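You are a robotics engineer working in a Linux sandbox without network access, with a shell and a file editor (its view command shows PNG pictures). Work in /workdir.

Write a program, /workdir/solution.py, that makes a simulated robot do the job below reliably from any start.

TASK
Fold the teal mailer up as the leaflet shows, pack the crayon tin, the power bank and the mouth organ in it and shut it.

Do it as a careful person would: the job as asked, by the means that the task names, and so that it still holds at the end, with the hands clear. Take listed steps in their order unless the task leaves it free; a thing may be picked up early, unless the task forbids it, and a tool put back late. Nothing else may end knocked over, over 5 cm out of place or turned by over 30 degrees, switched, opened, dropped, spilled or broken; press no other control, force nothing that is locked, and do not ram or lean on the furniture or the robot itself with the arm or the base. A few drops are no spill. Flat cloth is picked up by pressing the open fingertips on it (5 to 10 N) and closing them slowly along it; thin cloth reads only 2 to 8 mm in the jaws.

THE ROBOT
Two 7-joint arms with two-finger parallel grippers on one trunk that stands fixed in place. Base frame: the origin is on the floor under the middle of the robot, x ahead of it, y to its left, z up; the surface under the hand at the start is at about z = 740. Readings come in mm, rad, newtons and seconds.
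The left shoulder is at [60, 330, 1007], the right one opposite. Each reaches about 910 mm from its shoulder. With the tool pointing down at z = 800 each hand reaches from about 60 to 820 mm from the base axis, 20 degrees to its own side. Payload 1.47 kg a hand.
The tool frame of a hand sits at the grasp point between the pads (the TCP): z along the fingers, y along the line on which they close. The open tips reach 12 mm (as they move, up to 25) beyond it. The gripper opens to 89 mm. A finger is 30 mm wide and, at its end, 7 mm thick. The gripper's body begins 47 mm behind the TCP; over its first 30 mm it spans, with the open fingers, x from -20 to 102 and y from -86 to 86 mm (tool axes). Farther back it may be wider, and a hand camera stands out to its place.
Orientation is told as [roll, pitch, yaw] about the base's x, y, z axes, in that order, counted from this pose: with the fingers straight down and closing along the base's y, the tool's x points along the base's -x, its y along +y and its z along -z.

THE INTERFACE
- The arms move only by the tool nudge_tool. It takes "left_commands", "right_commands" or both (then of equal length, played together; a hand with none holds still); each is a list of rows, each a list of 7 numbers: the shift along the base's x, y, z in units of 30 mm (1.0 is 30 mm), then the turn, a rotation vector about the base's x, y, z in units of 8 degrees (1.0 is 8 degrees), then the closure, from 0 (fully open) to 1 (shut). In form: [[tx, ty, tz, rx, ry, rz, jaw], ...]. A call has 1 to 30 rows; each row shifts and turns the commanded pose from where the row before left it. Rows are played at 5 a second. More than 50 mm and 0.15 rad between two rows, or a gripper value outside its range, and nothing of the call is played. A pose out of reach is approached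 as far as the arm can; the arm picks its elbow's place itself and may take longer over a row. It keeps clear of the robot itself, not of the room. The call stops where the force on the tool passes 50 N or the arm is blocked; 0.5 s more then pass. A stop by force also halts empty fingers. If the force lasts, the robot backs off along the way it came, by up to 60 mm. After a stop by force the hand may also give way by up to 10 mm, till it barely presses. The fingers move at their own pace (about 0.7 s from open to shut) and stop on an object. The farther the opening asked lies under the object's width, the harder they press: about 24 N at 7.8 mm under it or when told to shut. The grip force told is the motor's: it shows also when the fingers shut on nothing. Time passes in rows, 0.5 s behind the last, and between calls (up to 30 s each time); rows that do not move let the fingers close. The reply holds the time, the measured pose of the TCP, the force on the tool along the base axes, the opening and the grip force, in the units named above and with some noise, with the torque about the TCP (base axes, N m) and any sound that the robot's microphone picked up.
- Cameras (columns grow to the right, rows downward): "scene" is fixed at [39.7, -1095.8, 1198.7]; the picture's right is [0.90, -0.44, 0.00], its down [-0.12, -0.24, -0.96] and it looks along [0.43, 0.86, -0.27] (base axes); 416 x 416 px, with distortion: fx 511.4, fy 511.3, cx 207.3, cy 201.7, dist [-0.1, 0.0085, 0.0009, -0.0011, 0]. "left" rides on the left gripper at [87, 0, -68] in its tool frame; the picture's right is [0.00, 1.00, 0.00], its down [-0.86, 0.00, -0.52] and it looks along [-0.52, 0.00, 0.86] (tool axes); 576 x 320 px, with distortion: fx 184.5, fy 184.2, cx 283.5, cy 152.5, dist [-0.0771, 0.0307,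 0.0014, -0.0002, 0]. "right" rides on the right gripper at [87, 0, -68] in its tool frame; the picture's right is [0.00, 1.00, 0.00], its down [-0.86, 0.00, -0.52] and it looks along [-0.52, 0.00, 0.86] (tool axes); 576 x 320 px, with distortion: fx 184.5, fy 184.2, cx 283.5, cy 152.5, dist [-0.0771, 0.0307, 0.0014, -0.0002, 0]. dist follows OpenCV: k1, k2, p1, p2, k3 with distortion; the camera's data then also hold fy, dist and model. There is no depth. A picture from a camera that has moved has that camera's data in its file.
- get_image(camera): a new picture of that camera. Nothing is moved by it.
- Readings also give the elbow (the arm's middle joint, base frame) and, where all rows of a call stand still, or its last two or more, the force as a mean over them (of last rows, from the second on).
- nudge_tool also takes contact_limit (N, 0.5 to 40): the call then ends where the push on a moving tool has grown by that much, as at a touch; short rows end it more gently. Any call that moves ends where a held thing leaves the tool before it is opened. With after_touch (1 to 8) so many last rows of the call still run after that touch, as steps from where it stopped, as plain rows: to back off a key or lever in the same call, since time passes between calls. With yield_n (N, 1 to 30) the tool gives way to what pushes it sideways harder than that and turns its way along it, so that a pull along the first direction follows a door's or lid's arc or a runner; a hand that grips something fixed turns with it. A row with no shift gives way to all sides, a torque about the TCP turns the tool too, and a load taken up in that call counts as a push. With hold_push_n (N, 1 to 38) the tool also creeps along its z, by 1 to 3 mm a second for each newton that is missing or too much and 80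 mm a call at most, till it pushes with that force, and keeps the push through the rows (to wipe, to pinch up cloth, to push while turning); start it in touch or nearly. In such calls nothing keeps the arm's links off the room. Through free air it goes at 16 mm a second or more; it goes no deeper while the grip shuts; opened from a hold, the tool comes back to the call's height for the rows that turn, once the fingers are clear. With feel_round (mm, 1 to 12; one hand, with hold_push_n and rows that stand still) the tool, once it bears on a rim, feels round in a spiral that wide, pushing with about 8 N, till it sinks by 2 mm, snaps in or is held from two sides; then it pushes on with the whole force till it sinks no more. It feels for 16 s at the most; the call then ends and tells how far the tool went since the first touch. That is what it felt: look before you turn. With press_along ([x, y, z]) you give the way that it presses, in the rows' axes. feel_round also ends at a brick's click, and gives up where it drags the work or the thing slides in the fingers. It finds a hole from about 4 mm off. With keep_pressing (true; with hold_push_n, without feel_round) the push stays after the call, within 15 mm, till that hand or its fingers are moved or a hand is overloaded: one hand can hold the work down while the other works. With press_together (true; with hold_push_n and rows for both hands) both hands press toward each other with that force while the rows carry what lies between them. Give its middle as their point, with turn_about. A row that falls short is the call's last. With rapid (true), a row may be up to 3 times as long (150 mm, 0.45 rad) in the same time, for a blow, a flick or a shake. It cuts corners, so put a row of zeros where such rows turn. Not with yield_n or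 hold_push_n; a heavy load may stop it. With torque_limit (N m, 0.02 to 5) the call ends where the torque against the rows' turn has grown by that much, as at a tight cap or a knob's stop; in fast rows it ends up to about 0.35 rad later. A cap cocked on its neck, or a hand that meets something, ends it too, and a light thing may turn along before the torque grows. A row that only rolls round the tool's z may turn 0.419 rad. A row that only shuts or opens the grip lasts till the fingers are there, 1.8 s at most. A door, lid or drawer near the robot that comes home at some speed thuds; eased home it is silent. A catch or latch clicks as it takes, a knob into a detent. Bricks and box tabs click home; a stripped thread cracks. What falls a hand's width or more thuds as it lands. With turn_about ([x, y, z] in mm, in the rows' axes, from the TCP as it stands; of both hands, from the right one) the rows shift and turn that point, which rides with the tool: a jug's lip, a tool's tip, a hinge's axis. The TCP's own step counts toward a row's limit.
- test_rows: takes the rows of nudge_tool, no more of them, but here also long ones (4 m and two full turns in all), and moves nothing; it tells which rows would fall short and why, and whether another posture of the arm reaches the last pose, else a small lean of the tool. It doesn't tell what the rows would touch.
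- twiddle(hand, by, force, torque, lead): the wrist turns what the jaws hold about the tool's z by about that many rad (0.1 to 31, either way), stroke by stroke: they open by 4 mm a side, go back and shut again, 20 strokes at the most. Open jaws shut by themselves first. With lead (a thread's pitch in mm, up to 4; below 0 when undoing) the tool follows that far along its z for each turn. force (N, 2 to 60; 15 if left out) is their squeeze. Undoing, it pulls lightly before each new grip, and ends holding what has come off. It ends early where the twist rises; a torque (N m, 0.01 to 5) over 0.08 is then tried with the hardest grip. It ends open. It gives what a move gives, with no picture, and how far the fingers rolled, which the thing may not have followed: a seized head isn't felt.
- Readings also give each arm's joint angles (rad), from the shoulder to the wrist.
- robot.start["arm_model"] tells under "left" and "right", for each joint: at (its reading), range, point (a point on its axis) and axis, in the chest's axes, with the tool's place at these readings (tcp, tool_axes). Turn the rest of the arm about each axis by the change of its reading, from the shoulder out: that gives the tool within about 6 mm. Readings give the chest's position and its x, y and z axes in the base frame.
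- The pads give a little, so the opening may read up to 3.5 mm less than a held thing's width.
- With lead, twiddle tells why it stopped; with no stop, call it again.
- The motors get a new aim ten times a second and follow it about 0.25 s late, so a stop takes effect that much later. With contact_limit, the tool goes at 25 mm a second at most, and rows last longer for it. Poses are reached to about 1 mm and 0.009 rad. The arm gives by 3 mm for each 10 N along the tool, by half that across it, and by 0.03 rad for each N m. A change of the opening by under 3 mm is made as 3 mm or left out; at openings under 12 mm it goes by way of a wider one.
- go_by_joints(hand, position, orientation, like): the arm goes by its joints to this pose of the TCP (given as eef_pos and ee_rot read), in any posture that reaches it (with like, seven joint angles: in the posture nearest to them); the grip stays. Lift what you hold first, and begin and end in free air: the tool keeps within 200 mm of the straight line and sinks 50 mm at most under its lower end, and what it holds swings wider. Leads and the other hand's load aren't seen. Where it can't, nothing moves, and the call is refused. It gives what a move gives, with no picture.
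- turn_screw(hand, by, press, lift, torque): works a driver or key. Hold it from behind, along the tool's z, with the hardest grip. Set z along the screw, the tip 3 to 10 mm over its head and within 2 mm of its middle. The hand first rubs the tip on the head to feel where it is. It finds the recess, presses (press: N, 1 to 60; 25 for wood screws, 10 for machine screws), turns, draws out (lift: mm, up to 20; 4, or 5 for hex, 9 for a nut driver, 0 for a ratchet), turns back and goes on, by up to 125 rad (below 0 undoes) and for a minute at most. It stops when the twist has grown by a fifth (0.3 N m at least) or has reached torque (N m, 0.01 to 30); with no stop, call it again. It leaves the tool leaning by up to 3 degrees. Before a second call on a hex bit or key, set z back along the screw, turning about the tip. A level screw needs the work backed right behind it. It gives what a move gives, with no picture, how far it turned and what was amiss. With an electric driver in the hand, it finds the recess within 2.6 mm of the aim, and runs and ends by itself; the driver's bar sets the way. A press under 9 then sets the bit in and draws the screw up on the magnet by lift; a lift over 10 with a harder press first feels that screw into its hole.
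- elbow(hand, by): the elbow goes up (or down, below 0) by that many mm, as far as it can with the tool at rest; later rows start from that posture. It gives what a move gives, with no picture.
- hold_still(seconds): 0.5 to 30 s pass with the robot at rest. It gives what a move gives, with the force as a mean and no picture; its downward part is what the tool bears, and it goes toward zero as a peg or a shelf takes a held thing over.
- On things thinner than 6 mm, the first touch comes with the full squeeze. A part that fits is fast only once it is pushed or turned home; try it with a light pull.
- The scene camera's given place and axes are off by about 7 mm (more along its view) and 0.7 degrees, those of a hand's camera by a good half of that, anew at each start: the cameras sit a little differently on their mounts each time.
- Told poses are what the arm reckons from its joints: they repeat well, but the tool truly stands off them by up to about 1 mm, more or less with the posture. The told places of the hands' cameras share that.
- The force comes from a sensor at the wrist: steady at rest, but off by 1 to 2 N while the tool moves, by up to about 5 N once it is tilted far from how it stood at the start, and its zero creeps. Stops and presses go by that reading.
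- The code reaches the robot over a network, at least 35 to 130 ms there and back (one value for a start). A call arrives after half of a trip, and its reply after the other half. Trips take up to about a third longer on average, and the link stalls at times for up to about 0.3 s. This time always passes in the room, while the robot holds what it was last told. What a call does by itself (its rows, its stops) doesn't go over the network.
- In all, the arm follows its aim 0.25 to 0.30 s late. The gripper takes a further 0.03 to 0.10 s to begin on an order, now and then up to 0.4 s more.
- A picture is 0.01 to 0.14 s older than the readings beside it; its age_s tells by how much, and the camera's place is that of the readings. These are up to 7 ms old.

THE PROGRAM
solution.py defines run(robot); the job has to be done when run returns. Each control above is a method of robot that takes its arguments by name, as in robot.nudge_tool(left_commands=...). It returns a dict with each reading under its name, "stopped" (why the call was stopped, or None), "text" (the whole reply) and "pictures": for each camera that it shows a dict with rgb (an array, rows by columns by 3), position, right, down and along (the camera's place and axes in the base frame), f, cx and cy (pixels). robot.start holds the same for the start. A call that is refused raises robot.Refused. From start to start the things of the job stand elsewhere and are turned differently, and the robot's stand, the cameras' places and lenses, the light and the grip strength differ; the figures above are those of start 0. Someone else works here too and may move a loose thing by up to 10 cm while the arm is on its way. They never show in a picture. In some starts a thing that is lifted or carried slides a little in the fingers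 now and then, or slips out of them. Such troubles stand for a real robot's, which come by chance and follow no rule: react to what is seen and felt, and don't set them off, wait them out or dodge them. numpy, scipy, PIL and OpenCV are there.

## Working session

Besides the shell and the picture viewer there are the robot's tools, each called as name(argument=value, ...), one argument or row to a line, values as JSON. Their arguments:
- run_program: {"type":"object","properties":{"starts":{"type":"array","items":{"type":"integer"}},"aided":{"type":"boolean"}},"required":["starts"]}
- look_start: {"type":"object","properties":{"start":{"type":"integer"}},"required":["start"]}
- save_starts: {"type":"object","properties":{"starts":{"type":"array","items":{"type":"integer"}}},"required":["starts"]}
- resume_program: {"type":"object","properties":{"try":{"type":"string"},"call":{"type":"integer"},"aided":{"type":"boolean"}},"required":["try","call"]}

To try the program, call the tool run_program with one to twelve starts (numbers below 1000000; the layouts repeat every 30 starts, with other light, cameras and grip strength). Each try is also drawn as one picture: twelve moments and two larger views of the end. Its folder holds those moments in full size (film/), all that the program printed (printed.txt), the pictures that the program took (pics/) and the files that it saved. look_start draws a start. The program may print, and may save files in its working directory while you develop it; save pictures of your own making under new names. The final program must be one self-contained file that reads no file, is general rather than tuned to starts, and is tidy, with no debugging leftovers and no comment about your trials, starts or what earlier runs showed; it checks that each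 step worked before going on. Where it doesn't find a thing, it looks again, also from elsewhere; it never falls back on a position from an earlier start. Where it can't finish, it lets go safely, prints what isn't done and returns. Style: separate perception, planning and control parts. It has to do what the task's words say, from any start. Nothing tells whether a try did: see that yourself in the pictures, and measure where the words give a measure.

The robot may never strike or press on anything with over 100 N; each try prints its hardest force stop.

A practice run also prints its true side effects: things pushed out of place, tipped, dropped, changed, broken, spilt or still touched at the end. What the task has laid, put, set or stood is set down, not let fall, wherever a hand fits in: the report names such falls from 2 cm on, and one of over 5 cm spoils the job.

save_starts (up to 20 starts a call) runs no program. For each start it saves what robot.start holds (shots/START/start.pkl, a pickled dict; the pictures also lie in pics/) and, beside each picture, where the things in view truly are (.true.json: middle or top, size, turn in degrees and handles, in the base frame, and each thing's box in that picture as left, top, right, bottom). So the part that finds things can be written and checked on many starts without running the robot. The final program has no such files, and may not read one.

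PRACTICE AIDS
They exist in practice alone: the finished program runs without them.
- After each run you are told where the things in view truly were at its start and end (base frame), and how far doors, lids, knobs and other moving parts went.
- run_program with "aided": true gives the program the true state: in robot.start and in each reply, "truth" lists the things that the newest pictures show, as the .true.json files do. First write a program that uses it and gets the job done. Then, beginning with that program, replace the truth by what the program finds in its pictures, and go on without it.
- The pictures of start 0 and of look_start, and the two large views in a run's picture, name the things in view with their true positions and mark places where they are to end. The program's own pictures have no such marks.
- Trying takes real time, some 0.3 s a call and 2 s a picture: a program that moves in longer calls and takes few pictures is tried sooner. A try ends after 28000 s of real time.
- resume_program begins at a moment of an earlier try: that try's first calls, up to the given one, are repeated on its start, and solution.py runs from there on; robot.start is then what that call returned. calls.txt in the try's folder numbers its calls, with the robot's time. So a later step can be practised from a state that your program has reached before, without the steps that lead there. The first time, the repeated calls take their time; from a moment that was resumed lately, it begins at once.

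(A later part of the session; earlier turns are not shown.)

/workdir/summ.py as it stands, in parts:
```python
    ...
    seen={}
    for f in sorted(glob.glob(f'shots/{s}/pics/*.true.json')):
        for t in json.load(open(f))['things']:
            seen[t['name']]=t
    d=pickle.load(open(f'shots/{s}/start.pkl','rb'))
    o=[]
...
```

View /workdir/z.png

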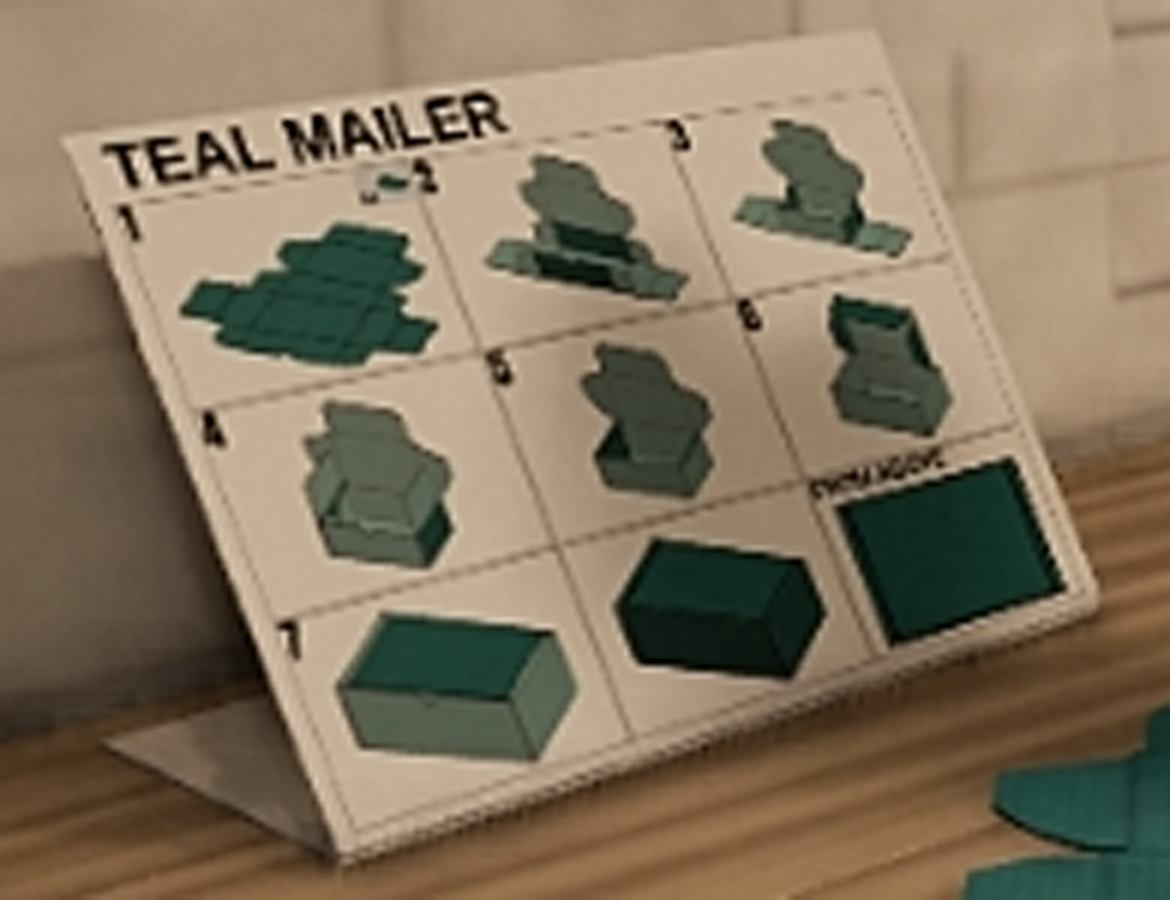

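```bash
cd /workdir; mkdir -p dev; cat > dev/lib0.py <<'E'
import numpy as np, cv2, pickle
from scipy.spatial.transform import Rotation as Rot
R0=np.diag([-1.,1.,-1.])
def rpy2R(r): return Rot.from_euler('xyz',r).as_matrix()@R0
def R2rpy(R): return Rot.from_matrix(R@R0).as_euler('xyz')
def rv(v): return Rot.from_rotvec(v).as_matrix()
def Rz(d): return rv([0,0,np.radians(d)])
def Ry(d): return rv([0,np.radians(d),0])
def Rx(d): return rv([np.radians(d),0,0])
class Bot:
    def __init__(s,robot):
        s.r=robot; s.last=robot.start; s.jaw={h:float(np.clip(1-robot.start[h+'_opening']/88.7,0,1)) for h in('left','right')}; s.n=0
    def pose(s,h): return np.array(s.last[h+'_eef_pos'],float),rpy2R(s.last[h+'_ee_rot'])
    def rows(s,h,way,step=40,astep=0.13):
        p,R=s.pose(h); j=s.jaw[h]; out=[]
        for w in way:
            q=p if w[0] is None else np.array(w[0],float); Q=R if w[1] is None else w[1]
            if len(w)>2 and w[2] is not None: j=w[2]
            d=q-p; v=Rot.from_matrix(Q@R.T).as_rotvec()
            n=max(1,int(np.ceil(np.linalg.norm(d)/step)),int(np.ceil(np.linalg.norm(v)/astep)))
            out+=[[*(d/n/30),*(np.degrees(v)/n/8),j]]*n
            p,R=q,Q
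        s.jaw[h]=j
        return [[float(x) for x in r] for r in out]
    def go(s,left=None,right=None,step=40,astep=0.13,**kw):
        L=s.rows('left',left,step,astep) if left else None
        Rr=s.rows('right',right,step,astep) if right else None
        n=max(len(L or []),len(Rr or []))
        if L: L+=[[0]*6+[L[-1][6]]]*(n-len(L))
        if Rr: Rr+=[[0]*6+[Rr[-1][6]]]*(n-len(Rr))
        for i in range(0,n,30):
            a={}
            if L:a['left_commands']=L[i:i+30]
            if Rr:a['right_commands']=Rr[i:i+30]
            s.last=s.r.nudge_tool(**a,**kw)
            if s.last['stopped']: print('STOP',s.last['stopped']); break
        return s.last
    def show(s,tag=''):
        l=s.last
        print(tag,'t',l['clock'],*[f"{h[0]} p{l[h+'_eef_pos']} r{np.round(np.degrees(l[h+'_ee_rot']),1).tolist()} F{l[h+'_ft_force']} o{l[h+'_opening']}" for h in('left','right')])
    def pic(s,cam,name=None):
        r=s.r.get_image(camera=cam); p=r['pictures'][cam]
        if name: pickle.dump(p,open(name+'.pkl','wb'))
        return p
E
cat > dev/e1.py <<'E'
def run(robot):
    b=Bot(robot)
    print([t['name'] for t in robot.start['truth']] if isinstance(robot.start['truth'],list) else robot.start['truth'])
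    b.go(left=[([450,330,1000],R0)],right=[([640,0,960],Ry(-25)@R0)]); b.show()
    print(b.last.keys()); print(b.last['text']); print(list(b.last['pictures']))
    b.pic('right','a0')
    b.go(right=[([740,0,900],Ry(-25)@R0)]); b.show()
    b.pic('right','a1')
    # camera straight down
    for i,(x,y,z) in enumerate([(600,0,960),(620,60,880),(520,-50,830),(650,-120,860)]):
        R=Ry(31)@R0
        b.go(right=[(np.array([x,y,z])-R@np.array([87,0,-68])+[0,0,40],R)]); b.show()
        b.pic('right',f'b{i}')
E
cat dev/lib0.py dev/e1.py > solution.py
```

```text
(no output)
```

run_program(
  starts=[0],
  aided=true,
)

```text
start 0: the program ran to its end; ended at 12 s after 12 calls; force stops 0; side effects: none; picture: runs/003_start0/film.png
truly, at the start (base frame, mm): teal mailer middle [599.0, 22.0, 741.0], turned -152.0 degrees; crayon tin middle [447.0, -236.0, 748.0], turned 126.0 degrees; teal mailer inside top [601.0, 18.0, 743.0], turned -152.0 degrees; power bank middle [559.0, -299.0, 748.0], turned 149.0 degrees; mouth organ middle [431.0, 405.0, 749.0], turned -43.0 degrees; teal mailer front wall middle [558.0, 100.0, 741.0], turned to 0.0 degrees (shut 90.0, open 0.0); teal mailer right front ear middle [457.0, 46.0, 741.0], turned to -0.0 degrees (shut 90.0, open 0.0); teal mailer left front ear middle [660.0, 153.0, 741.0], turned to -0.0 degrees (shut 90.0, open 0.0); teal mailer right inner wall middle [425.0, -70.0, 741.0], turned to 0.0 degrees (shut 90.0, open 0.0); teal mailer right wall top middle [456.0, -53.0, 741.0], turned to 0.0 degrees (shut 90.0, open 0.0); teal mailer right outer wall middle [488.0, -37.0, 741.0], turned to -0.0 degrees (shut 90.0, open 0.0); teal mailer right back ear middle [538.0, -109.0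, 741.0], turned to 0.0 degrees (shut 90.0, open 0.0); teal mailer left outer wall middle [711.0, 80.0, 741.0], turned to -0.0 degrees (shut 90.0, open 0.0); teal mailer right lid wing middle [587.0, -184.0, 741.0], turned to 0.0 degrees (shut 90.0, open 0.0); teal mailer left wall top middle [743.0, 97.0, 741.0], turned to 0.0 degrees (shut 90.0, open 0.0); teal mailer left inner wall middle [774.0, 113.0, 741.0], turned to 0.0 degrees (shut 90.0, open 0.0)
truly, at the end (base frame, mm): teal mailer middle [599.0, 22.0, 741.0], turned -152.0 degrees; crayon tin middle [447.0, -236.0, 748.0], turned 126.0 degrees; teal mailer inside top [601.0, 18.0, 743.0], turned -152.0 degrees; power bank middle [559.0, -299.0, 748.0], turned 149.0 degrees; mouth organ middle [431.0, 405.0, 749.0], turned -43.0 degrees; teal mailer back wall middle [641.0, -57.0, 741.0], turned to -0.0 degrees (shut 90.0, open 0.0); teal mailer right back ear middle [538.0, -109.0, 741.0], turned to 0.0 degrees (shut 90.0, open 0.0); teal mailer lid middle [681.0, -135.0, 741.0], turned to -0.0 degrees (shut 90.0, open 0.0); teal mailer right lid wing middle [587.0, -184.0, 741.0], turned to 0.0 degrees (shut 90.0, open 0.0); teal mailer right outer wall middle [488.0, -37.0, 741.0], turned to -0.0 degrees (shut 90.0, open 0.0); teal mailer right wall top middle [456.0, -53.0, 741.0], turned to 0.0 degrees (shut 90.0, open 0.0); teal mailer left back ear middle [742.0, -3.0, 741.0], turned to 0.0 degrees (shut 90.0, open 0.0); teal mailer right inner wall middle [425.0, -70.0, 741.0], turned to 0.0 degrees (shut 90.0, open 0.0); teal mailer left lid wing middle [775.0, -86.0, 741.0], turned to 0.0 degrees (shut 90.0, open 0.0); teal mailer front wall middle [558.0, 100.0, 741.0], turned to 0.0 degrees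 (shut 90.0, open 0.0); teal mailer tuck flap middle [720.0, -209.0, 741.0], turned to -0.0 degrees (shut 90.0, open 0.0)
truly, parts that move: teal mailer front wall turns from 90 (shut) to 0 (open) degrees: 0 at the start, 0 to 0 on the way, 0 at the end; teal mailer right front ear turns from 90 (shut) to 0 (open) degrees: -0 at the start, -0 to -0 on the way, -0 at the end; teal mailer left front ear turns from 90 (shut) to 0 (open) degrees: -0 at the start, -0 to -0 on the way, -0 at the end; teal mailer right inner wall turns from 90 (shut) to 0 (open) degrees: 0 at the start, 0 to 0 on the way, 0 at the end; teal mailer right wall top turns from 90 (shut) to 0 (open) degrees: 0 at the start, 0 to 0 on the way, 0 at the end; teal mailer right outer wall turns from 90 (shut) to 0 (open) degrees: -0 at the start, -0 to -0 on the way, -0 at the end; teal mailer right back ear turns from 90 (shut) to 0 (open) degrees: 0 at the start, 0 to 0 on the way, 0 at the end; teal mailer left outer wall turns from 90 (shut) to 0 (open) degrees: -0 at the start, -0 to -0 on the way, -0 at the end
side', 'power bank', 'mouth organ', 'teal mailer front wall', 'teal mailer right front ear', 'teal mailer left front ear', 'teal mailer right inner wall', 'teal mailer right wall top', 'teal mailer right outer wall', 'teal mailer right back ear', 'teal mailer left outer wall', 'teal mailer right lid wing', 'teal mailer left wall top', 'teal mailer left inner wall']
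 t 2.7 l p[450.6, 329.4, 1000.2] r[0.0, 0.0, 0.0] F[0.4, -0.3, 0.0] o88.7 r p[639.6, -0.3, 960.0] r[0.0, -24.9, 0.3] F[0.1, 0.2, -0.2] o88.7
dict_keys(['stopped', 'text', 'clock', 'left_eef_pos', 'left_ee_rot', 'left_ft_force', 'left_moment', 'left_opening', 'left_finger_force', 'left_joint angles', 'left_elbow', 'right_eef_pos', 'right_ee_rot', 'right_ft_force', 'right_moment', 'right_opening', 'right_finger_force', 'right_joint angles', 'right_elbow', "left joints allow a turn about the tool's z of", "right joints allow a turn about the tool's z of", 'chest position', 'chest axes', 'truth', 'pictures'])
clock: 2.7
left_eef_pos: [450.6, 329.4, 1000.2]
left_ee_rot: [0.0, 0.0, 0.0]
left_ft_force: [0.4, -0.3, 0.0]
left_moment: [0.04, 0.08, 0.0]
left_opening: 88.7
left_finger_force: 0.1
left_joint angles: [0.332, -0.3, -0.295, 2.238, -0.093, 1.192, -3.06]
left_elbow: [28.1, 356.9, 1302.0]
right_eef_pos: [639.6, -0.3, 960.0]
right_ee_rot: [0.0, -0.435, 0.005]
right_ft_force: [0.1, 0.2, -0.2]
right_moment: [-0.02, 0.0, -0.02]
right_opening: 88.7
right_finger_force: 0.0
right_joint angles: [1.285, 0.6, -0.888, 1.628, 0.333, 0.742, -2.772]
right_elbow: [153.9, -157.1, 1230.0]
left joints allow a turn about the tool's z of: [0.0, -6.283]
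right joints allow a turn about the tool's z of: [6.283, -0.524]
chest position: [-0.0, -0.0, 1007.0]
chest axes: [[1.0, 0.0, 0.0], [0.0, 1.0, 0.0], [0.0, 0.0, 1.0]]
[]
 t 4.7 l p[450.6, 329.5, 1000.1] r[0.0, 0.0, 0.0] F[0.4, -0.2, 0.3] o88.7 r p[740.6, 0.9, 900.3] r[0.1, -25.0, -0.2] F[0.1, 0.2, 0.0] o88.7
 t 6.2 l p[450.6, 329.3, 1000.1] r[0.0, 0.0, 0.0] F[0.1, -0.1, 0.1] o88.7 r p[699.3, -0.4, 898.7] r[-0.1, -2.5, -0.2] F[-0.1, -0.2, -0.2] o88.7
 t 7.8 l p[450.5, 329.6, 1000.1] r[0.0, 0.0, 0.0] F[0.0, -0.1, 0.2] o88.7 r p[697.6, -0.8, 896.9] r[0.0, -2.0, -0.2] F[0.1, -0.1, 0.0] o88.7
 t 10.3 l p[450.3, 329.7, 1000.1] r[0.0, 0.0, 0.0] F[0.6, -0.1, 0.1] o88.7 r p[560.8, -48.9, 767.8] r[-0.1, 30.9, -0.2] F[-0.2, 0.2, -0.6] o88.7
 t 11.7 l p[450.3, 329.7, 1000.1] r[0.0, 0.0, 0.0] F[0.6, -0.2, 0.2] o88.7 r p[599.6, -71.7, 777.3] r[0.1, 31.0, 0.0] F[-0.2, 0.1, -0.4] o88.7
```

```bash
cd /workdir; ls runs/003_start0 runs/003_start0/*/ ; cat runs/003_start0/calls.txt; cat runs/003_start0/printed.txt | cut -c1-250 | tail -12; python3 - <<'E'
import pickle,cv2,numpy as np,glob
fs=sorted(glob.glob('/workdir/runs/003_start0/**/*.pkl',recursive=True)+glob.glob('/workdir/*.pkl'));print(fs)
ims=[pickle.load(open(f,'rb'))['rgb'] for f in fs]
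ims[0]=ims[0][::-1,::-1];ims[1]=ims[1][::-1,::-1]
im=np.vstack([np.hstack(ims[i:i+2]) for i in (0,2,4)])
cv2.imwrite('/workdir/z.png',cv2.resize(im,None,fx=1.6,fy=1.6,interpolation=cv2.INTER_CUBIC)[:,:,::-1])
E
```

```text
runs/003_start0:
a0.pkl
a1.pkl
b0.pkl
b1.pkl
b2.pkl
b3.pkl
calls.txt
film
film.png
pics
printed.txt
solution.py

runs/003_start0/film/:
00_0s.png
01_0s.png
02_6s.png
03_6s.png
04_6s.png
05_6s.png
06_12s.png
07_12s.png
08_12s.png
09_12s.png
10_12s.png
11_12s.png

runs/003_start0/pics/:
000_left.json
000_left.png
000_right.json
000_right.png
000_scene.json
000_scene.png
002_right.json
002_right.png
004_right.json
004_right.png
007_right.json
007_right.png
009_right.json
009_right.png
011_right.json
011_right.png
014_right.json
014_right.png
1 2.7 s nudge_tool
2 2.8 s get_image
3 4.7 s nudge_tool
4 4.8 s get_image
5 6.2 s nudge_tool
6 6.3 s get_image
7 7.8 s nudge_tool
8 7.9 s get_image
9 10.3 s nudge_tool
10 10.3 s get_image
11 11.7 s nudge_tool
12 11.7 s get_image
right_joint angles: [1.285, 0.6, -0.888, 1.628, 0.333, 0.742, -2.772]
right_elbow: [153.9, -157.1, 1230.0]
left joints allow a turn about the tool's z of: [0.0, -6.283]
right joints allow a turn about the tool's z of: [6.283, -0.524]
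chest position: [-0.0, -0.0, 1007.0]
chest axes: [[1.0, 0.0, 0.0], [0.0, 1.0, 0.0], [0.0, 0.0, 1.0]]
[]
 t 4.7 l p[450.6, 329.5, 1000.1] r[0.0, 0.0, 0.0] F[0.4, -0.2, 0.3] o88.7 r p[740.6, 0.9, 900.3] r[0.1, -25.0, -0.2] F[0.1, 0.2, 0.0] o88.7
 t 6.2 l p[450.6, 329.3, 1000.1] r[0.0, 0.0, 0.0] F[0.1, -0.1, 0.1] o88.7 r p[699.3, -0.4, 898.7] r[-0.1, -2.5, -0.2] F[-0.1, -0.2, -0.2] o88.7
 t 7.8 l p[450.5, 329.6, 1000.1] r[0.0, 0.0, 0.0] F[0.0, -0.1, 0.2] o88.7 r p[697.6, -0.8, 896.9] r[0.0, -2.0, -0.2] F[0.1, -0.1, 0.0] o88.7
 t 10.3 l p[450.3, 329.7, 1000.1] r[0.0, 0.0, 0.0] F[0.6, -0.1, 0.1] o88.7 r p[560.8, -48.9, 767.8] r[-0.1, 30.9, -0.2] F[-0.2, 0.2, -0.6] o88.7
 t 11.7 l p[450.3, 329.7, 1000.1] r[0.0, 0.0, 0.0] F[0.6, -0.2, 0.2] o88.7 r p[599.6, -71.7, 777.3] r[0.1, 31.0, 0.0] F[-0.2, 0.1, -0.4] o88.7
['/workdir/runs/003_start0/a0.pkl', '/workdir/runs/003_start0/a1.pkl', '/workdir/runs/003_start0/b0.pkl', '/workdir/runs/003_start0/b1.pkl', '/workdir/runs/003_start0/b2.pkl', '/workdir/runs/003_start0/b3.pkl']
```

View /workdir/z.png

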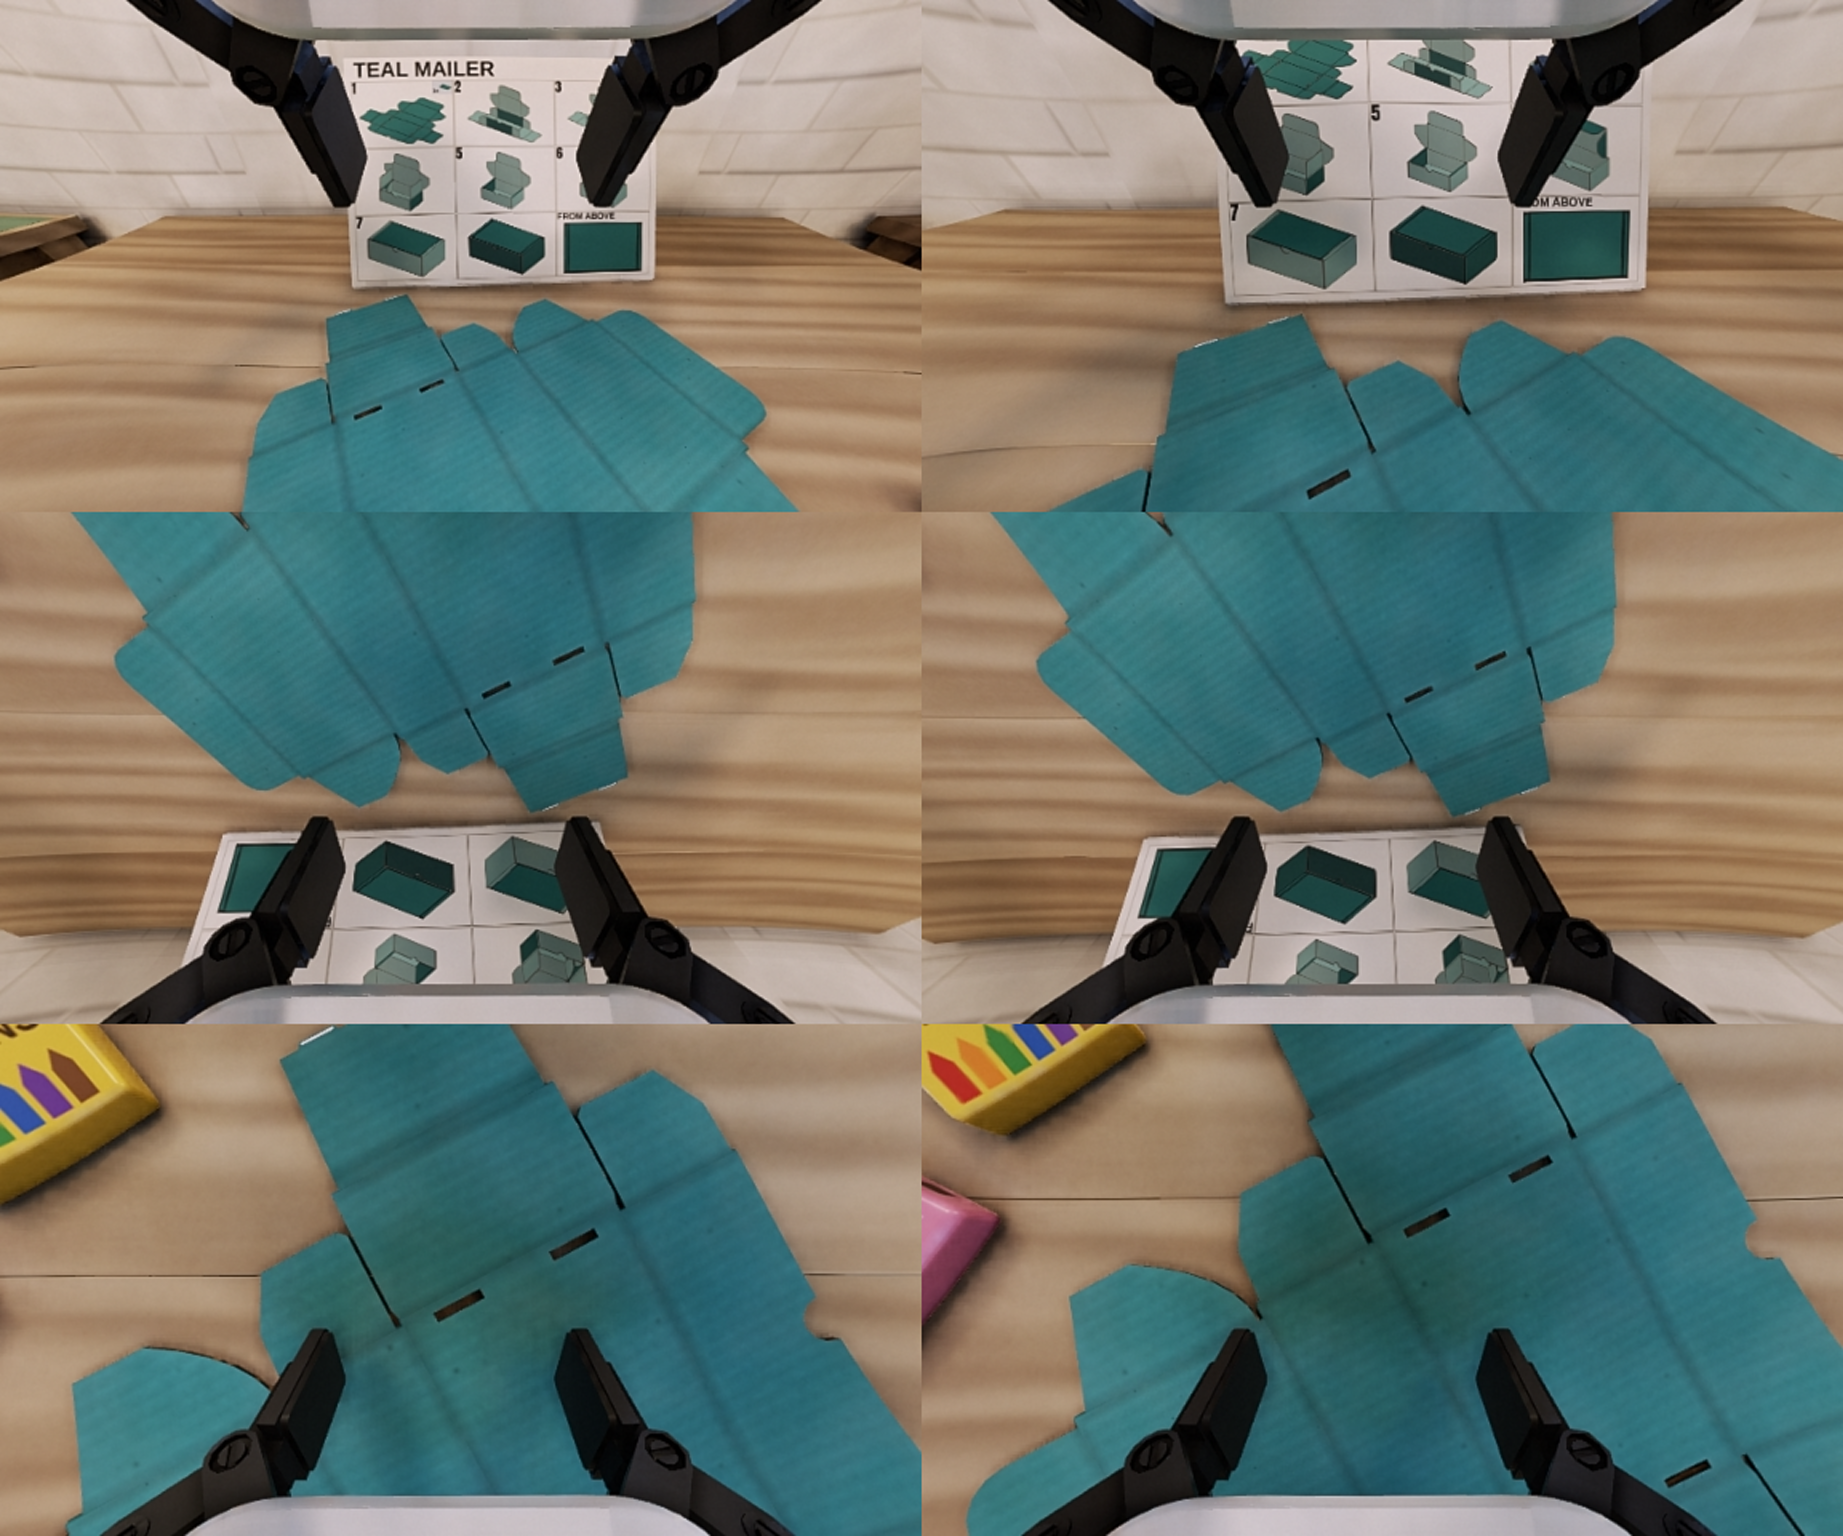

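```bash
cd /workdir; cat > dev/vis.py <<'E'
import numpy as np, cv2, pickle
def project(p,P):
    d=np.asarray(P,float)-p['position']
    z=d@p['along']; zz=np.where(z>1e-3,z,np.nan)
    x=d@p['right']/zz; y=d@p['down']/zz
    k1,k2,p1,p2,k3=p['dist']; r2=x*x+y*y
    g=1+k1*r2+k2*r2*r2+k3*r2**3
    u=x*g+2*p1*x*y+p2*(r2+2*x*x); v=y*g+p1*(r2+2*y*y)+2*p2*x*y
    return np.stack([p['f']*u+p['cx'],p['fy']*v+p['cy']],-1)
def ortho(p,c,yaw,xr,yr,z,s=2):
    xs=np.arange(xr[0],xr[1],1/s); ys=np.arange(yr[1],yr[0],-1/s)
    X,Y=np.meshgrid(xs,ys); a=np.radians(yaw)
    P=np.stack([c[0]+X*np.cos(a)-Y*np.sin(a),c[1]+X*np.sin(a)+Y*np.cos(a),X*0+z],-1)
    uv=np.nan_to_num(project(p,P),nan=-9).astype(np.float32)
    return cv2.remap(p['rgb'],uv[...,0],uv[...,1],cv2.INTER_CUBIC)
def grid(im,xr,yr,s,st=20):
    im=im.copy()
    for x in range(int(np.ceil(xr[0]/st))*st,xr[1],st):
        u=int((x-xr[0])*s); cv2.line(im,(u,0),(u,8),(255,255,0),1); cv2.putText(im,str(x),(u-12,20),0,0.35,(255,255,255),1)
        for y in range(int(np.ceil(yr[0]/st))*st,yr[1],st):
            v=int((yr[1]-y)*s); im[v-1:v+1,u-1:u+1]=(255,0,0)
    for y in range(int(np.ceil(yr[0]/st))*st,yr[1],st):
        v=int((yr[1]-y)*s); cv2.putText(im,str(y),(2,v+4),0,0.35,(255,255,255),1)
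    return im
E
python3 - <<'E'
import sys; sys.path.insert(0,'/workdir/dev')
from vis import *
L=lambda n:pickle.load(open(f'/workdir/runs/003_start0/{n}.pkl','rb'))
xr=(-240,240);yr=(-140,310)
a=grid(ortho(L('b3'),(599.4,21.7),-152.2,xr,yr,743,2),xr,yr,2)
b=grid(ortho(L('b1'),(599.4,21.7),-152.2,xr,yr,743,2),xr,yr,2)
cv2.imwrite('/workdir/z.png',np.hstack([a,b])[:,:,::-1])
im=L('a0')['rgb'][::-1,::-1][30:185,210:415]
cv2.imwrite('/workdir/z2.png',cv2.resize(im,None,fx=5,fy=5,interpolation=cv2.INTER_CUBIC)[:,:,::-1])
E
```

```text
(no output)
```

View /workdir/z.png

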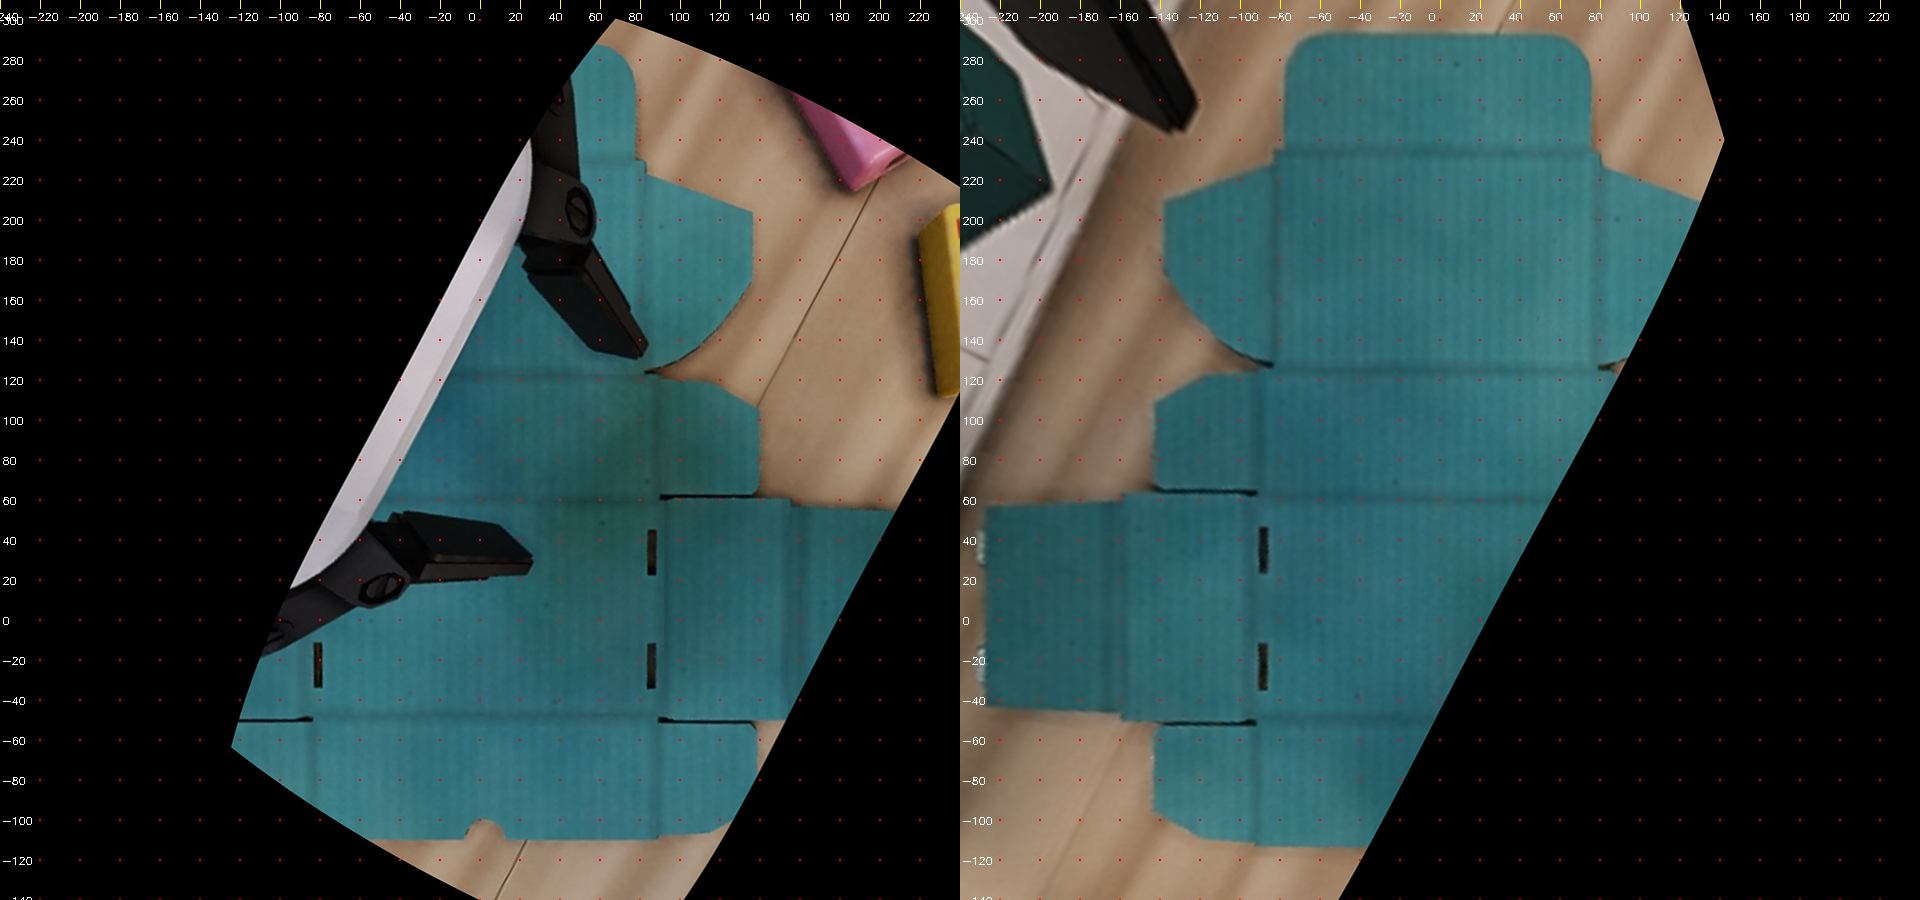

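```bash
cd /workdir; python3 - <<'E'
import sys,json,glob; sys.path.insert(0,'/workdir/dev')
from vis import *
import collections
acc=collections.defaultdict(list)
tiles=[]
for s in range(30):
    seen={}
    for f in sorted(glob.glob(f'shots/{s}/pics/*.true.json')):
        for t in json.load(open(f))['things']: seen[t['name']]=t
    m=seen['teal mailer']; c=np.array(m['centre'][:2]); a=np.radians(m['yaw']); R=np.array([[np.cos(a),np.sin(a)],[-np.sin(a),np.cos(a)]])
    for k,t in seen.items():
        if 'pivot' in t:
            acc[k].append(np.r_[R@(np.array(t['pivot'][:2])-c),R@(np.array(t['centre'][:2])-c)])
    d=pickle.load(open(f'shots/{s}/start.pkl','rb'))
    xr=(-600,600);yr=(200,1150)
    a=ortho(d['pictures']['left'],(0,0),-90,xr,yr,742,0.27); b=ortho(d['pictures']['right'],(0,0),-90,xr,yr,742,0.27)
    h=a.shape[1]//2; im=np.hstack([a[:,:h],b[:,h:]]).copy()
    for x in (400,600,800,1000): cv2.line(im,(0,int((1150-x)*.27)),(im.shape[1],int((1150-x)*.27)),(255,0,0),1)
    cv2.putText(im,str(s),(5,20),0,0.7,(0,255,0),2)
    tiles.append(im)
for k,v in acc.items(): print(k,len(v),np.round(np.mean(v,0),1))
cv2.imwrite('z.png',np.vstack([np.hstack(tiles[i:i+6]) for i in range(0,30,6)])[:,:,::-1])
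E
pip list 2>/dev/null | head -30
```

```text
teal mailer front wall 21 [  0.  -56.5  -0.  -88.7]
teal mailer right front ear 24 [ 89.9 -89.6 115.  -87.6]
teal mailer left front ear 23 [ -89.9  -89.7 -115.1  -87.5]
teal mailer right inner wall 25 [1.652e+02 2.000e-01 1.970e+02 1.000e-01]
teal mailer right wall top 25 [1.583e+02 2.000e-01 1.619e+02 1.000e-01]
teal mailer right outer wall 25 [9.32e+01 2.00e-01 1.26e+02 1.00e-01]
teal mailer right back ear 24 [ 89.9  89.9 115.1  87.7]
teal mailer left outer wall 22 [-9.33e+01  0.00e+00 -1.26e+02  1.00e-01]
teal mailer right lid wing 18 [ 81.9 175.  106.  176.8]
teal mailer left wall top 22 [-1.583e+02  1.000e-01 -1.618e+02  1.000e-01]
teal mailer left inner wall 22 [-1.650e+02  1.000e-01 -1.971e+02  1.000e-01]
teal mailer left back ear 21 [ -89.8   89.8 -115.    87.8]
teal mailer left lid wing 14 [ -82.1  174.9 -106.   176.5]
teal mailer tuck flap 11 [ -0.  231.2  -0.  260.4]
teal mailer back wall 20 [-0.  56.6 -0.  89.3]
teal mailer lid 13 [-1.000e-01  1.216e+02 -2.000e-01  1.765e+02]
```

View /workdir/z.png

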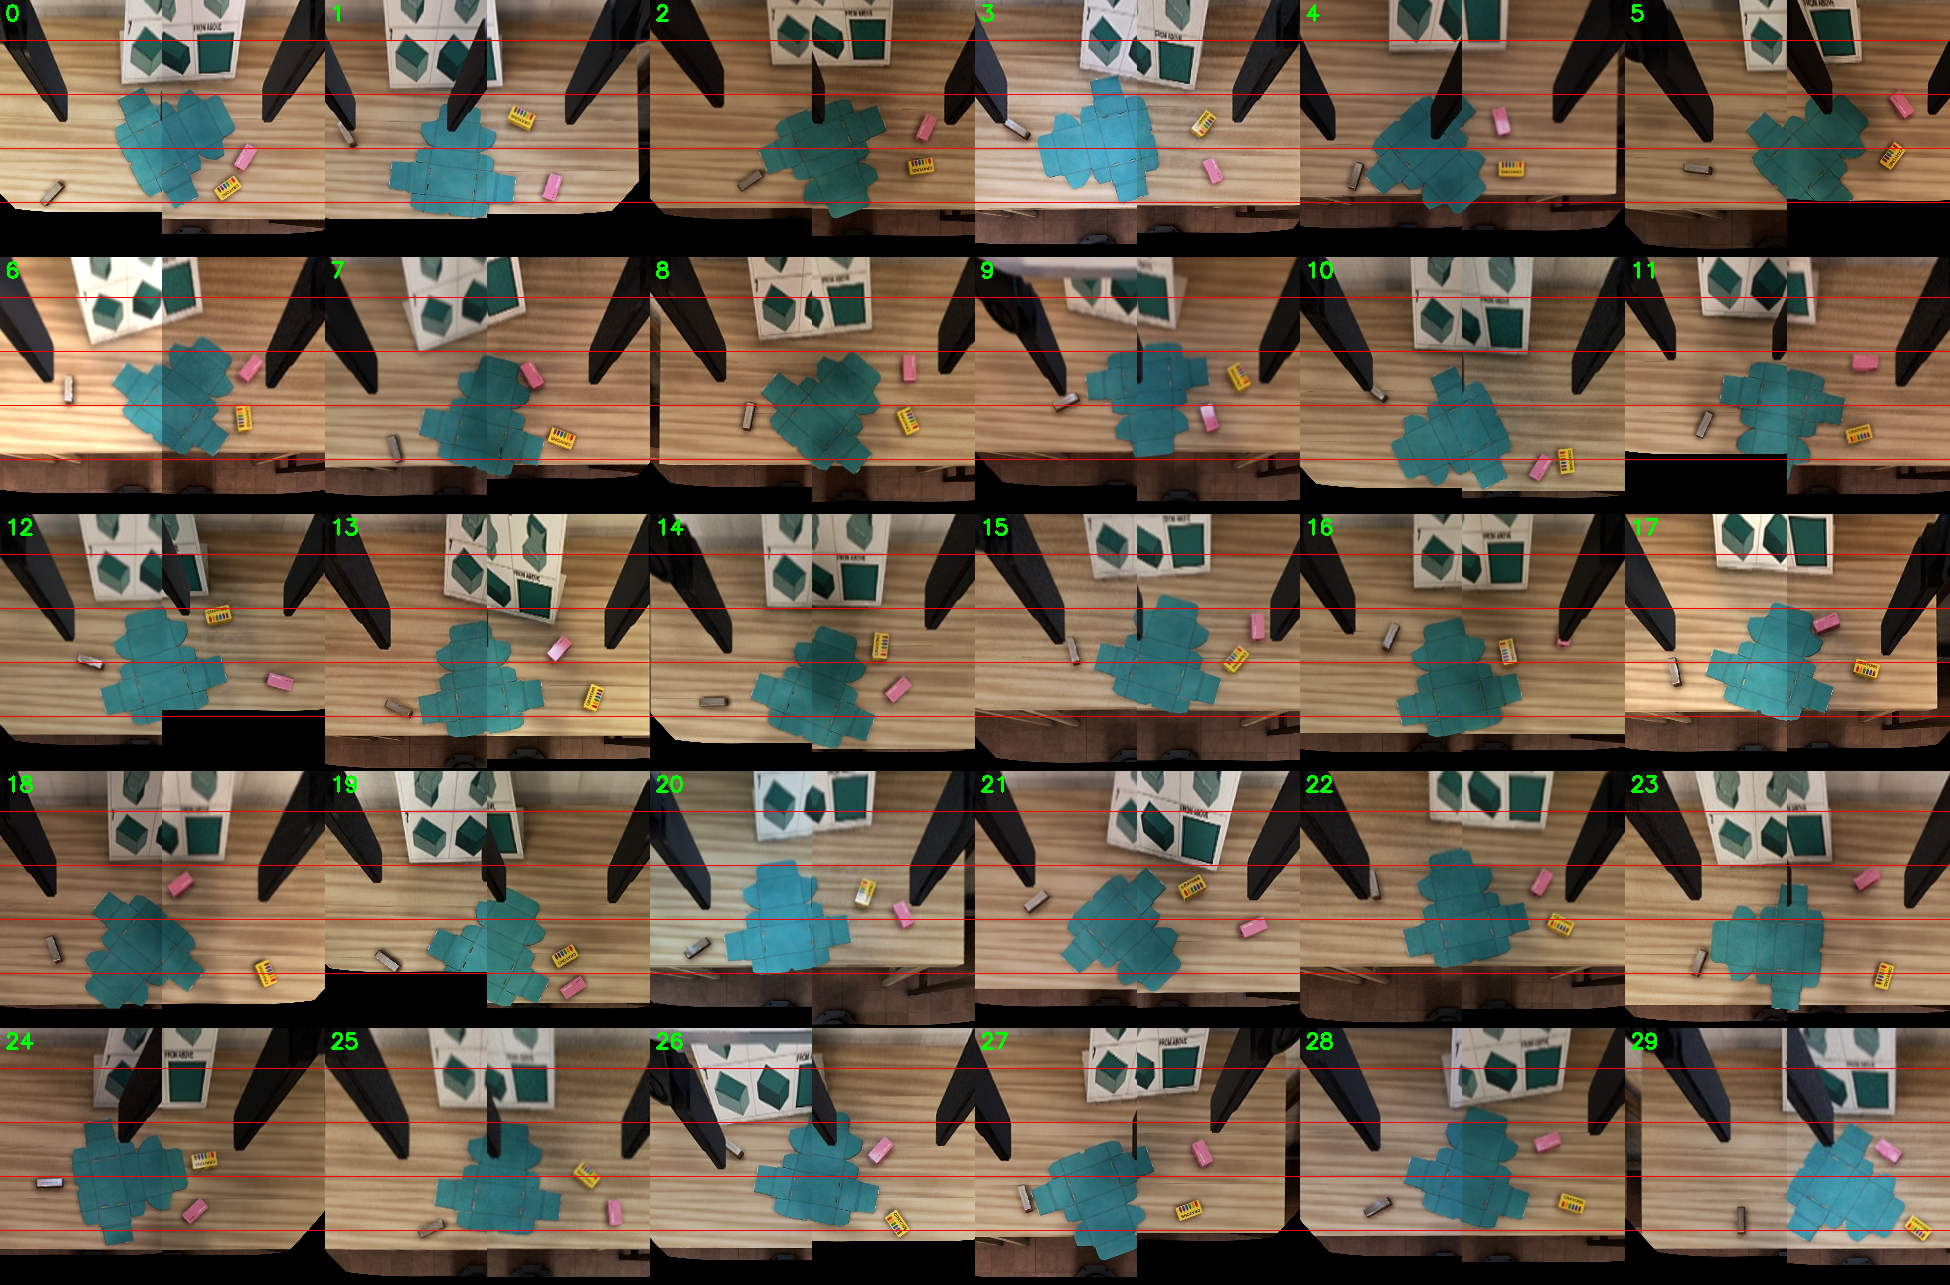

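```bash
cd /workdir
cat > dev/e2.py <<'E'
def truth(l): return {t['name'].replace('teal mailer ',''):t for t in l['truth']}
def angs(l): return {k:t['now'] for k,t in truth(l).items() if 'now' in t and abs(t['now'])>0.5}
def run(robot):
    b=Bot(robot)
    RL=Rz(-90)@Ry(-59)@R0
    b.go(left=[([480,200,960],Rz(-90)@Ry(-30)@R0),([480,100,960],RL)],right=[([480,-80,850],R0,1.0)]); b.show()
    b.pic('left','h0')
    b.go(right=[([480,-80,850],Rz(90)@R0,1.0)]); b.show()
    b.pic('left','h1')
    b.go(right=[([480,-80,850],Rz(90)@R0,0.0)]); b.go(right=[(None,None,0.0)]);b.show()
    b.pic('left','h2')
    b.go(right=[([480,-80,850],Rz(180)@R0,1.0)]); b.show()
    b.pic('left','h3')
    b.go(left=[([480,20,960],RL)],right=[([480,-0,890],Rz(90)@R0,1.0)]) if 0 else None
E
cat dev/lib0.py dev/e2.py > solution.py
```

```text
(no output)
```

run_program(
  starts=[12],
  aided=true,
)

```text
start 12: the program ran to its end; ended at 10 s after 9 calls; force stops 0; side effects: none; picture: runs/004_start12/film.png
truly, at the start (base frame, mm): teal mailer middle [516.0, -5.0, 741.0], turned -75.0 degrees; crayon tin middle [766.0, -210.0, 748.0], turned -77.0 degrees; teal mailer inside top [520.0, -4.0, 743.0], turned -75.0 degrees; power bank middle [523.0, -434.0, 748.0], turned 74.0 degrees; mouth organ middle [598.0, 261.0, 749.0], turned -108.0 degrees; teal mailer right inner wall middle [567.0, -195.0, 741.0], turned to 0.0 degrees (shut 90.0, open 0.0); teal mailer right wall top middle [558.0, -161.0, 741.0], turned to 0.0 degrees (shut 90.0, open 0.0); teal mailer left outer wall middle [483.0, 117.0, 741.0], turned to -0.0 degrees (shut 90.0, open 0.0); teal mailer left wall top middle [474.0, 151.0, 741.0], turned to 0.0 degrees (shut 90.0, open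 0.0); teal mailer left front ear middle [401.0, 83.0, 741.0], turned to -0.0 degrees (shut 90.0, open 0.0); teal mailer right outer wall middle [548.0, -127.0, 741.0], turned to -0.0 degrees (shut 90.0, open 0.0); teal mailer left inner wall middle [465.0, 185.0, 741.0], turned to 0.0 degrees (shut 90.0, open 0.0); teal mailer right front ear middle [461.0, -139.0, 741.0], turned to -0.0 degrees (shut 90.0, open 0.0); teal mailer left back ear middle [571.0, 129.0, 741.0], turned to 0.0 degrees (shut 90.0, open 0.0); teal mailer right back ear middle [630.0, -93.0, 741.0], turned to 0.0 degrees (shut 90.0, open 0.0); teal mailer front wall middle [430.0, -28.0, 741.0], turned to 0.0 degrees (shut 90.0, open 0.0)
truly, at the end (base frame, mm): teal mailer middle [516.0, -5.0, 741.0], turned -75.0 degrees; crayon tin middle [766.0, -210.0, 748.0], turned -77.0 degrees; teal mailer inside top [520.0, -4.0, 743.0], turned -75.0 degrees; power bank middle [523.0, -434.0, 748.0], turned 74.0 degrees; mouth organ middle [598.0, 261.0, 749.0], turned -108.0 degrees; teal mailer right front ear middle [461.0, -139.0, 741.0], turned to -0.0 degrees (shut 90.0, open 0.0); teal mailer front wall middle [430.0, -28.0, 741.0], turned to 0.0 degrees (shut 90.0, open 0.0); teal mailer right outer wall middle [548.0, -127.0, 741.0], turned to -0.0 degrees (shut 90.0, open 0.0); teal mailer right wall top middle [558.0, -161.0, 741.0], turned to 0.0 degrees (shut 90.0, open 0.0); teal mailer right inner wall middle [567.0, -195.0, 741.0], turned to 0.0 degrees (shut 90.0, open 0.0); teal mailer right back ear middle [630.0, -93.0, 741.0], turned to 0.0 degrees (shut 90.0, open 0.0); teal mailer back wall middle [602.0, 18.0, 741.0], turned to -0.0 degrees (shut 90.0, open 0.0); teal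 mailer left front ear middle [401.0, 83.0, 741.0], turned to -0.0 degrees (shut 90.0, open 0.0); teal mailer left outer wall middle [483.0, 117.0, 741.0], turned to -0.0 degrees (shut 90.0, open 0.0); teal mailer left inner wall middle [465.0, 185.0, 741.0], turned to 0.0 degrees (shut 90.0, open 0.0); teal mailer left wall top middle [474.0, 151.0, 741.0], turned to 0.0 degrees (shut 90.0, open 0.0)
truly, parts that move: teal mailer right inner wall turns from 90 (shut) to 0 (open) degrees: 0 at the start, 0 to 0 on the way, 0 at the end; teal mailer right wall top turns from 90 (shut) to 0 (open) degrees: 0 at the start, 0 to 0 on the way, 0 at the end; teal mailer left outer wall turns from 90 (shut) to 0 (open) degrees: -0 at the start, -0 to -0 on the way, -0 at the end; teal mailer left wall top turns from 90 (shut) to 0 (open) degrees: 0 at the start, 0 to 0 on the way, 0 at the end; teal mailer left front ear turns from 90 (shut) to 0 (open) degrees: -0 at the start, -0 to -0 on the way, -0 at the end; teal mailer right outer wall turns from 90 (shut) to 0 (open) degrees: -0 at the start, -0 to -0 on the way, -0 at the end; teal mailer left inner wall turns from 90 (shut) to 0 (open) degrees: 0 at the start, 0 to 0 on the way, 0 at the end; teal mailer right front ear turns from 90 (shut) to 0 (open) degrees: -0 at the start, -0 to -0 on the way, -0 at the end
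 t 3.0 l p[470.9, 178.4, 976.8] r[-5.3, -22.6, -65.1] F[-0.2, -0.1, 0.0] o88.8 r p[479.9, -80.2, 849.8] r[-0.1, 0.0, -0.1] F[-0.2, 0.1, 0.0] o0.0
 t 6.1 l p[471.1, 178.6, 977.3] r[-5.2, -22.6, -65.1] F[0.3, 0.2, -0.4] o88.8 r p[479.7, -80.7, 849.9] r[0.1, -0.2, 74.5] F[-0.2, -0.1, 0.1] o0.0
 t 8.2 l p[471.0, 178.8, 977.3] r[-5.2, -22.6, -65.1] F[0.3, 0.1, -0.5] o88.8 r p[479.6, -80.5, 849.9] r[0.1, 0.0, 74.5] F[-0.5, 0.0, 0.2] o88.8
 t 9.6 l p[471.0, 178.8, 977.3] r[-5.2, -22.6, -65.1] F[0.2, 0.2, -0.4] o88.8 r p[479.6, -80.5, 849.9] r[0.1, 0.0, 74.5] F[-0.2, -0.2, 0.1] o0.0
```

```bash
cd /workdir; python3 - <<'E'
import sys; sys.path.insert(0,'/workdir/dev')
from vis import *
L=lambda n:pickle.load(open(f'/workdir/runs/004_start12/{n}.pkl','rb'))['rgb'][::-1,::-1]
im=np.hstack([L(n)[:,130:460] for n in('h0','h1','h2')])
cv2.imwrite('z.png',cv2.resize(im,None,fx=1.6,fy=1.6,interpolation=cv2.INTER_CUBIC)[:,:,::-1])
E
```

```text
(no output)
```

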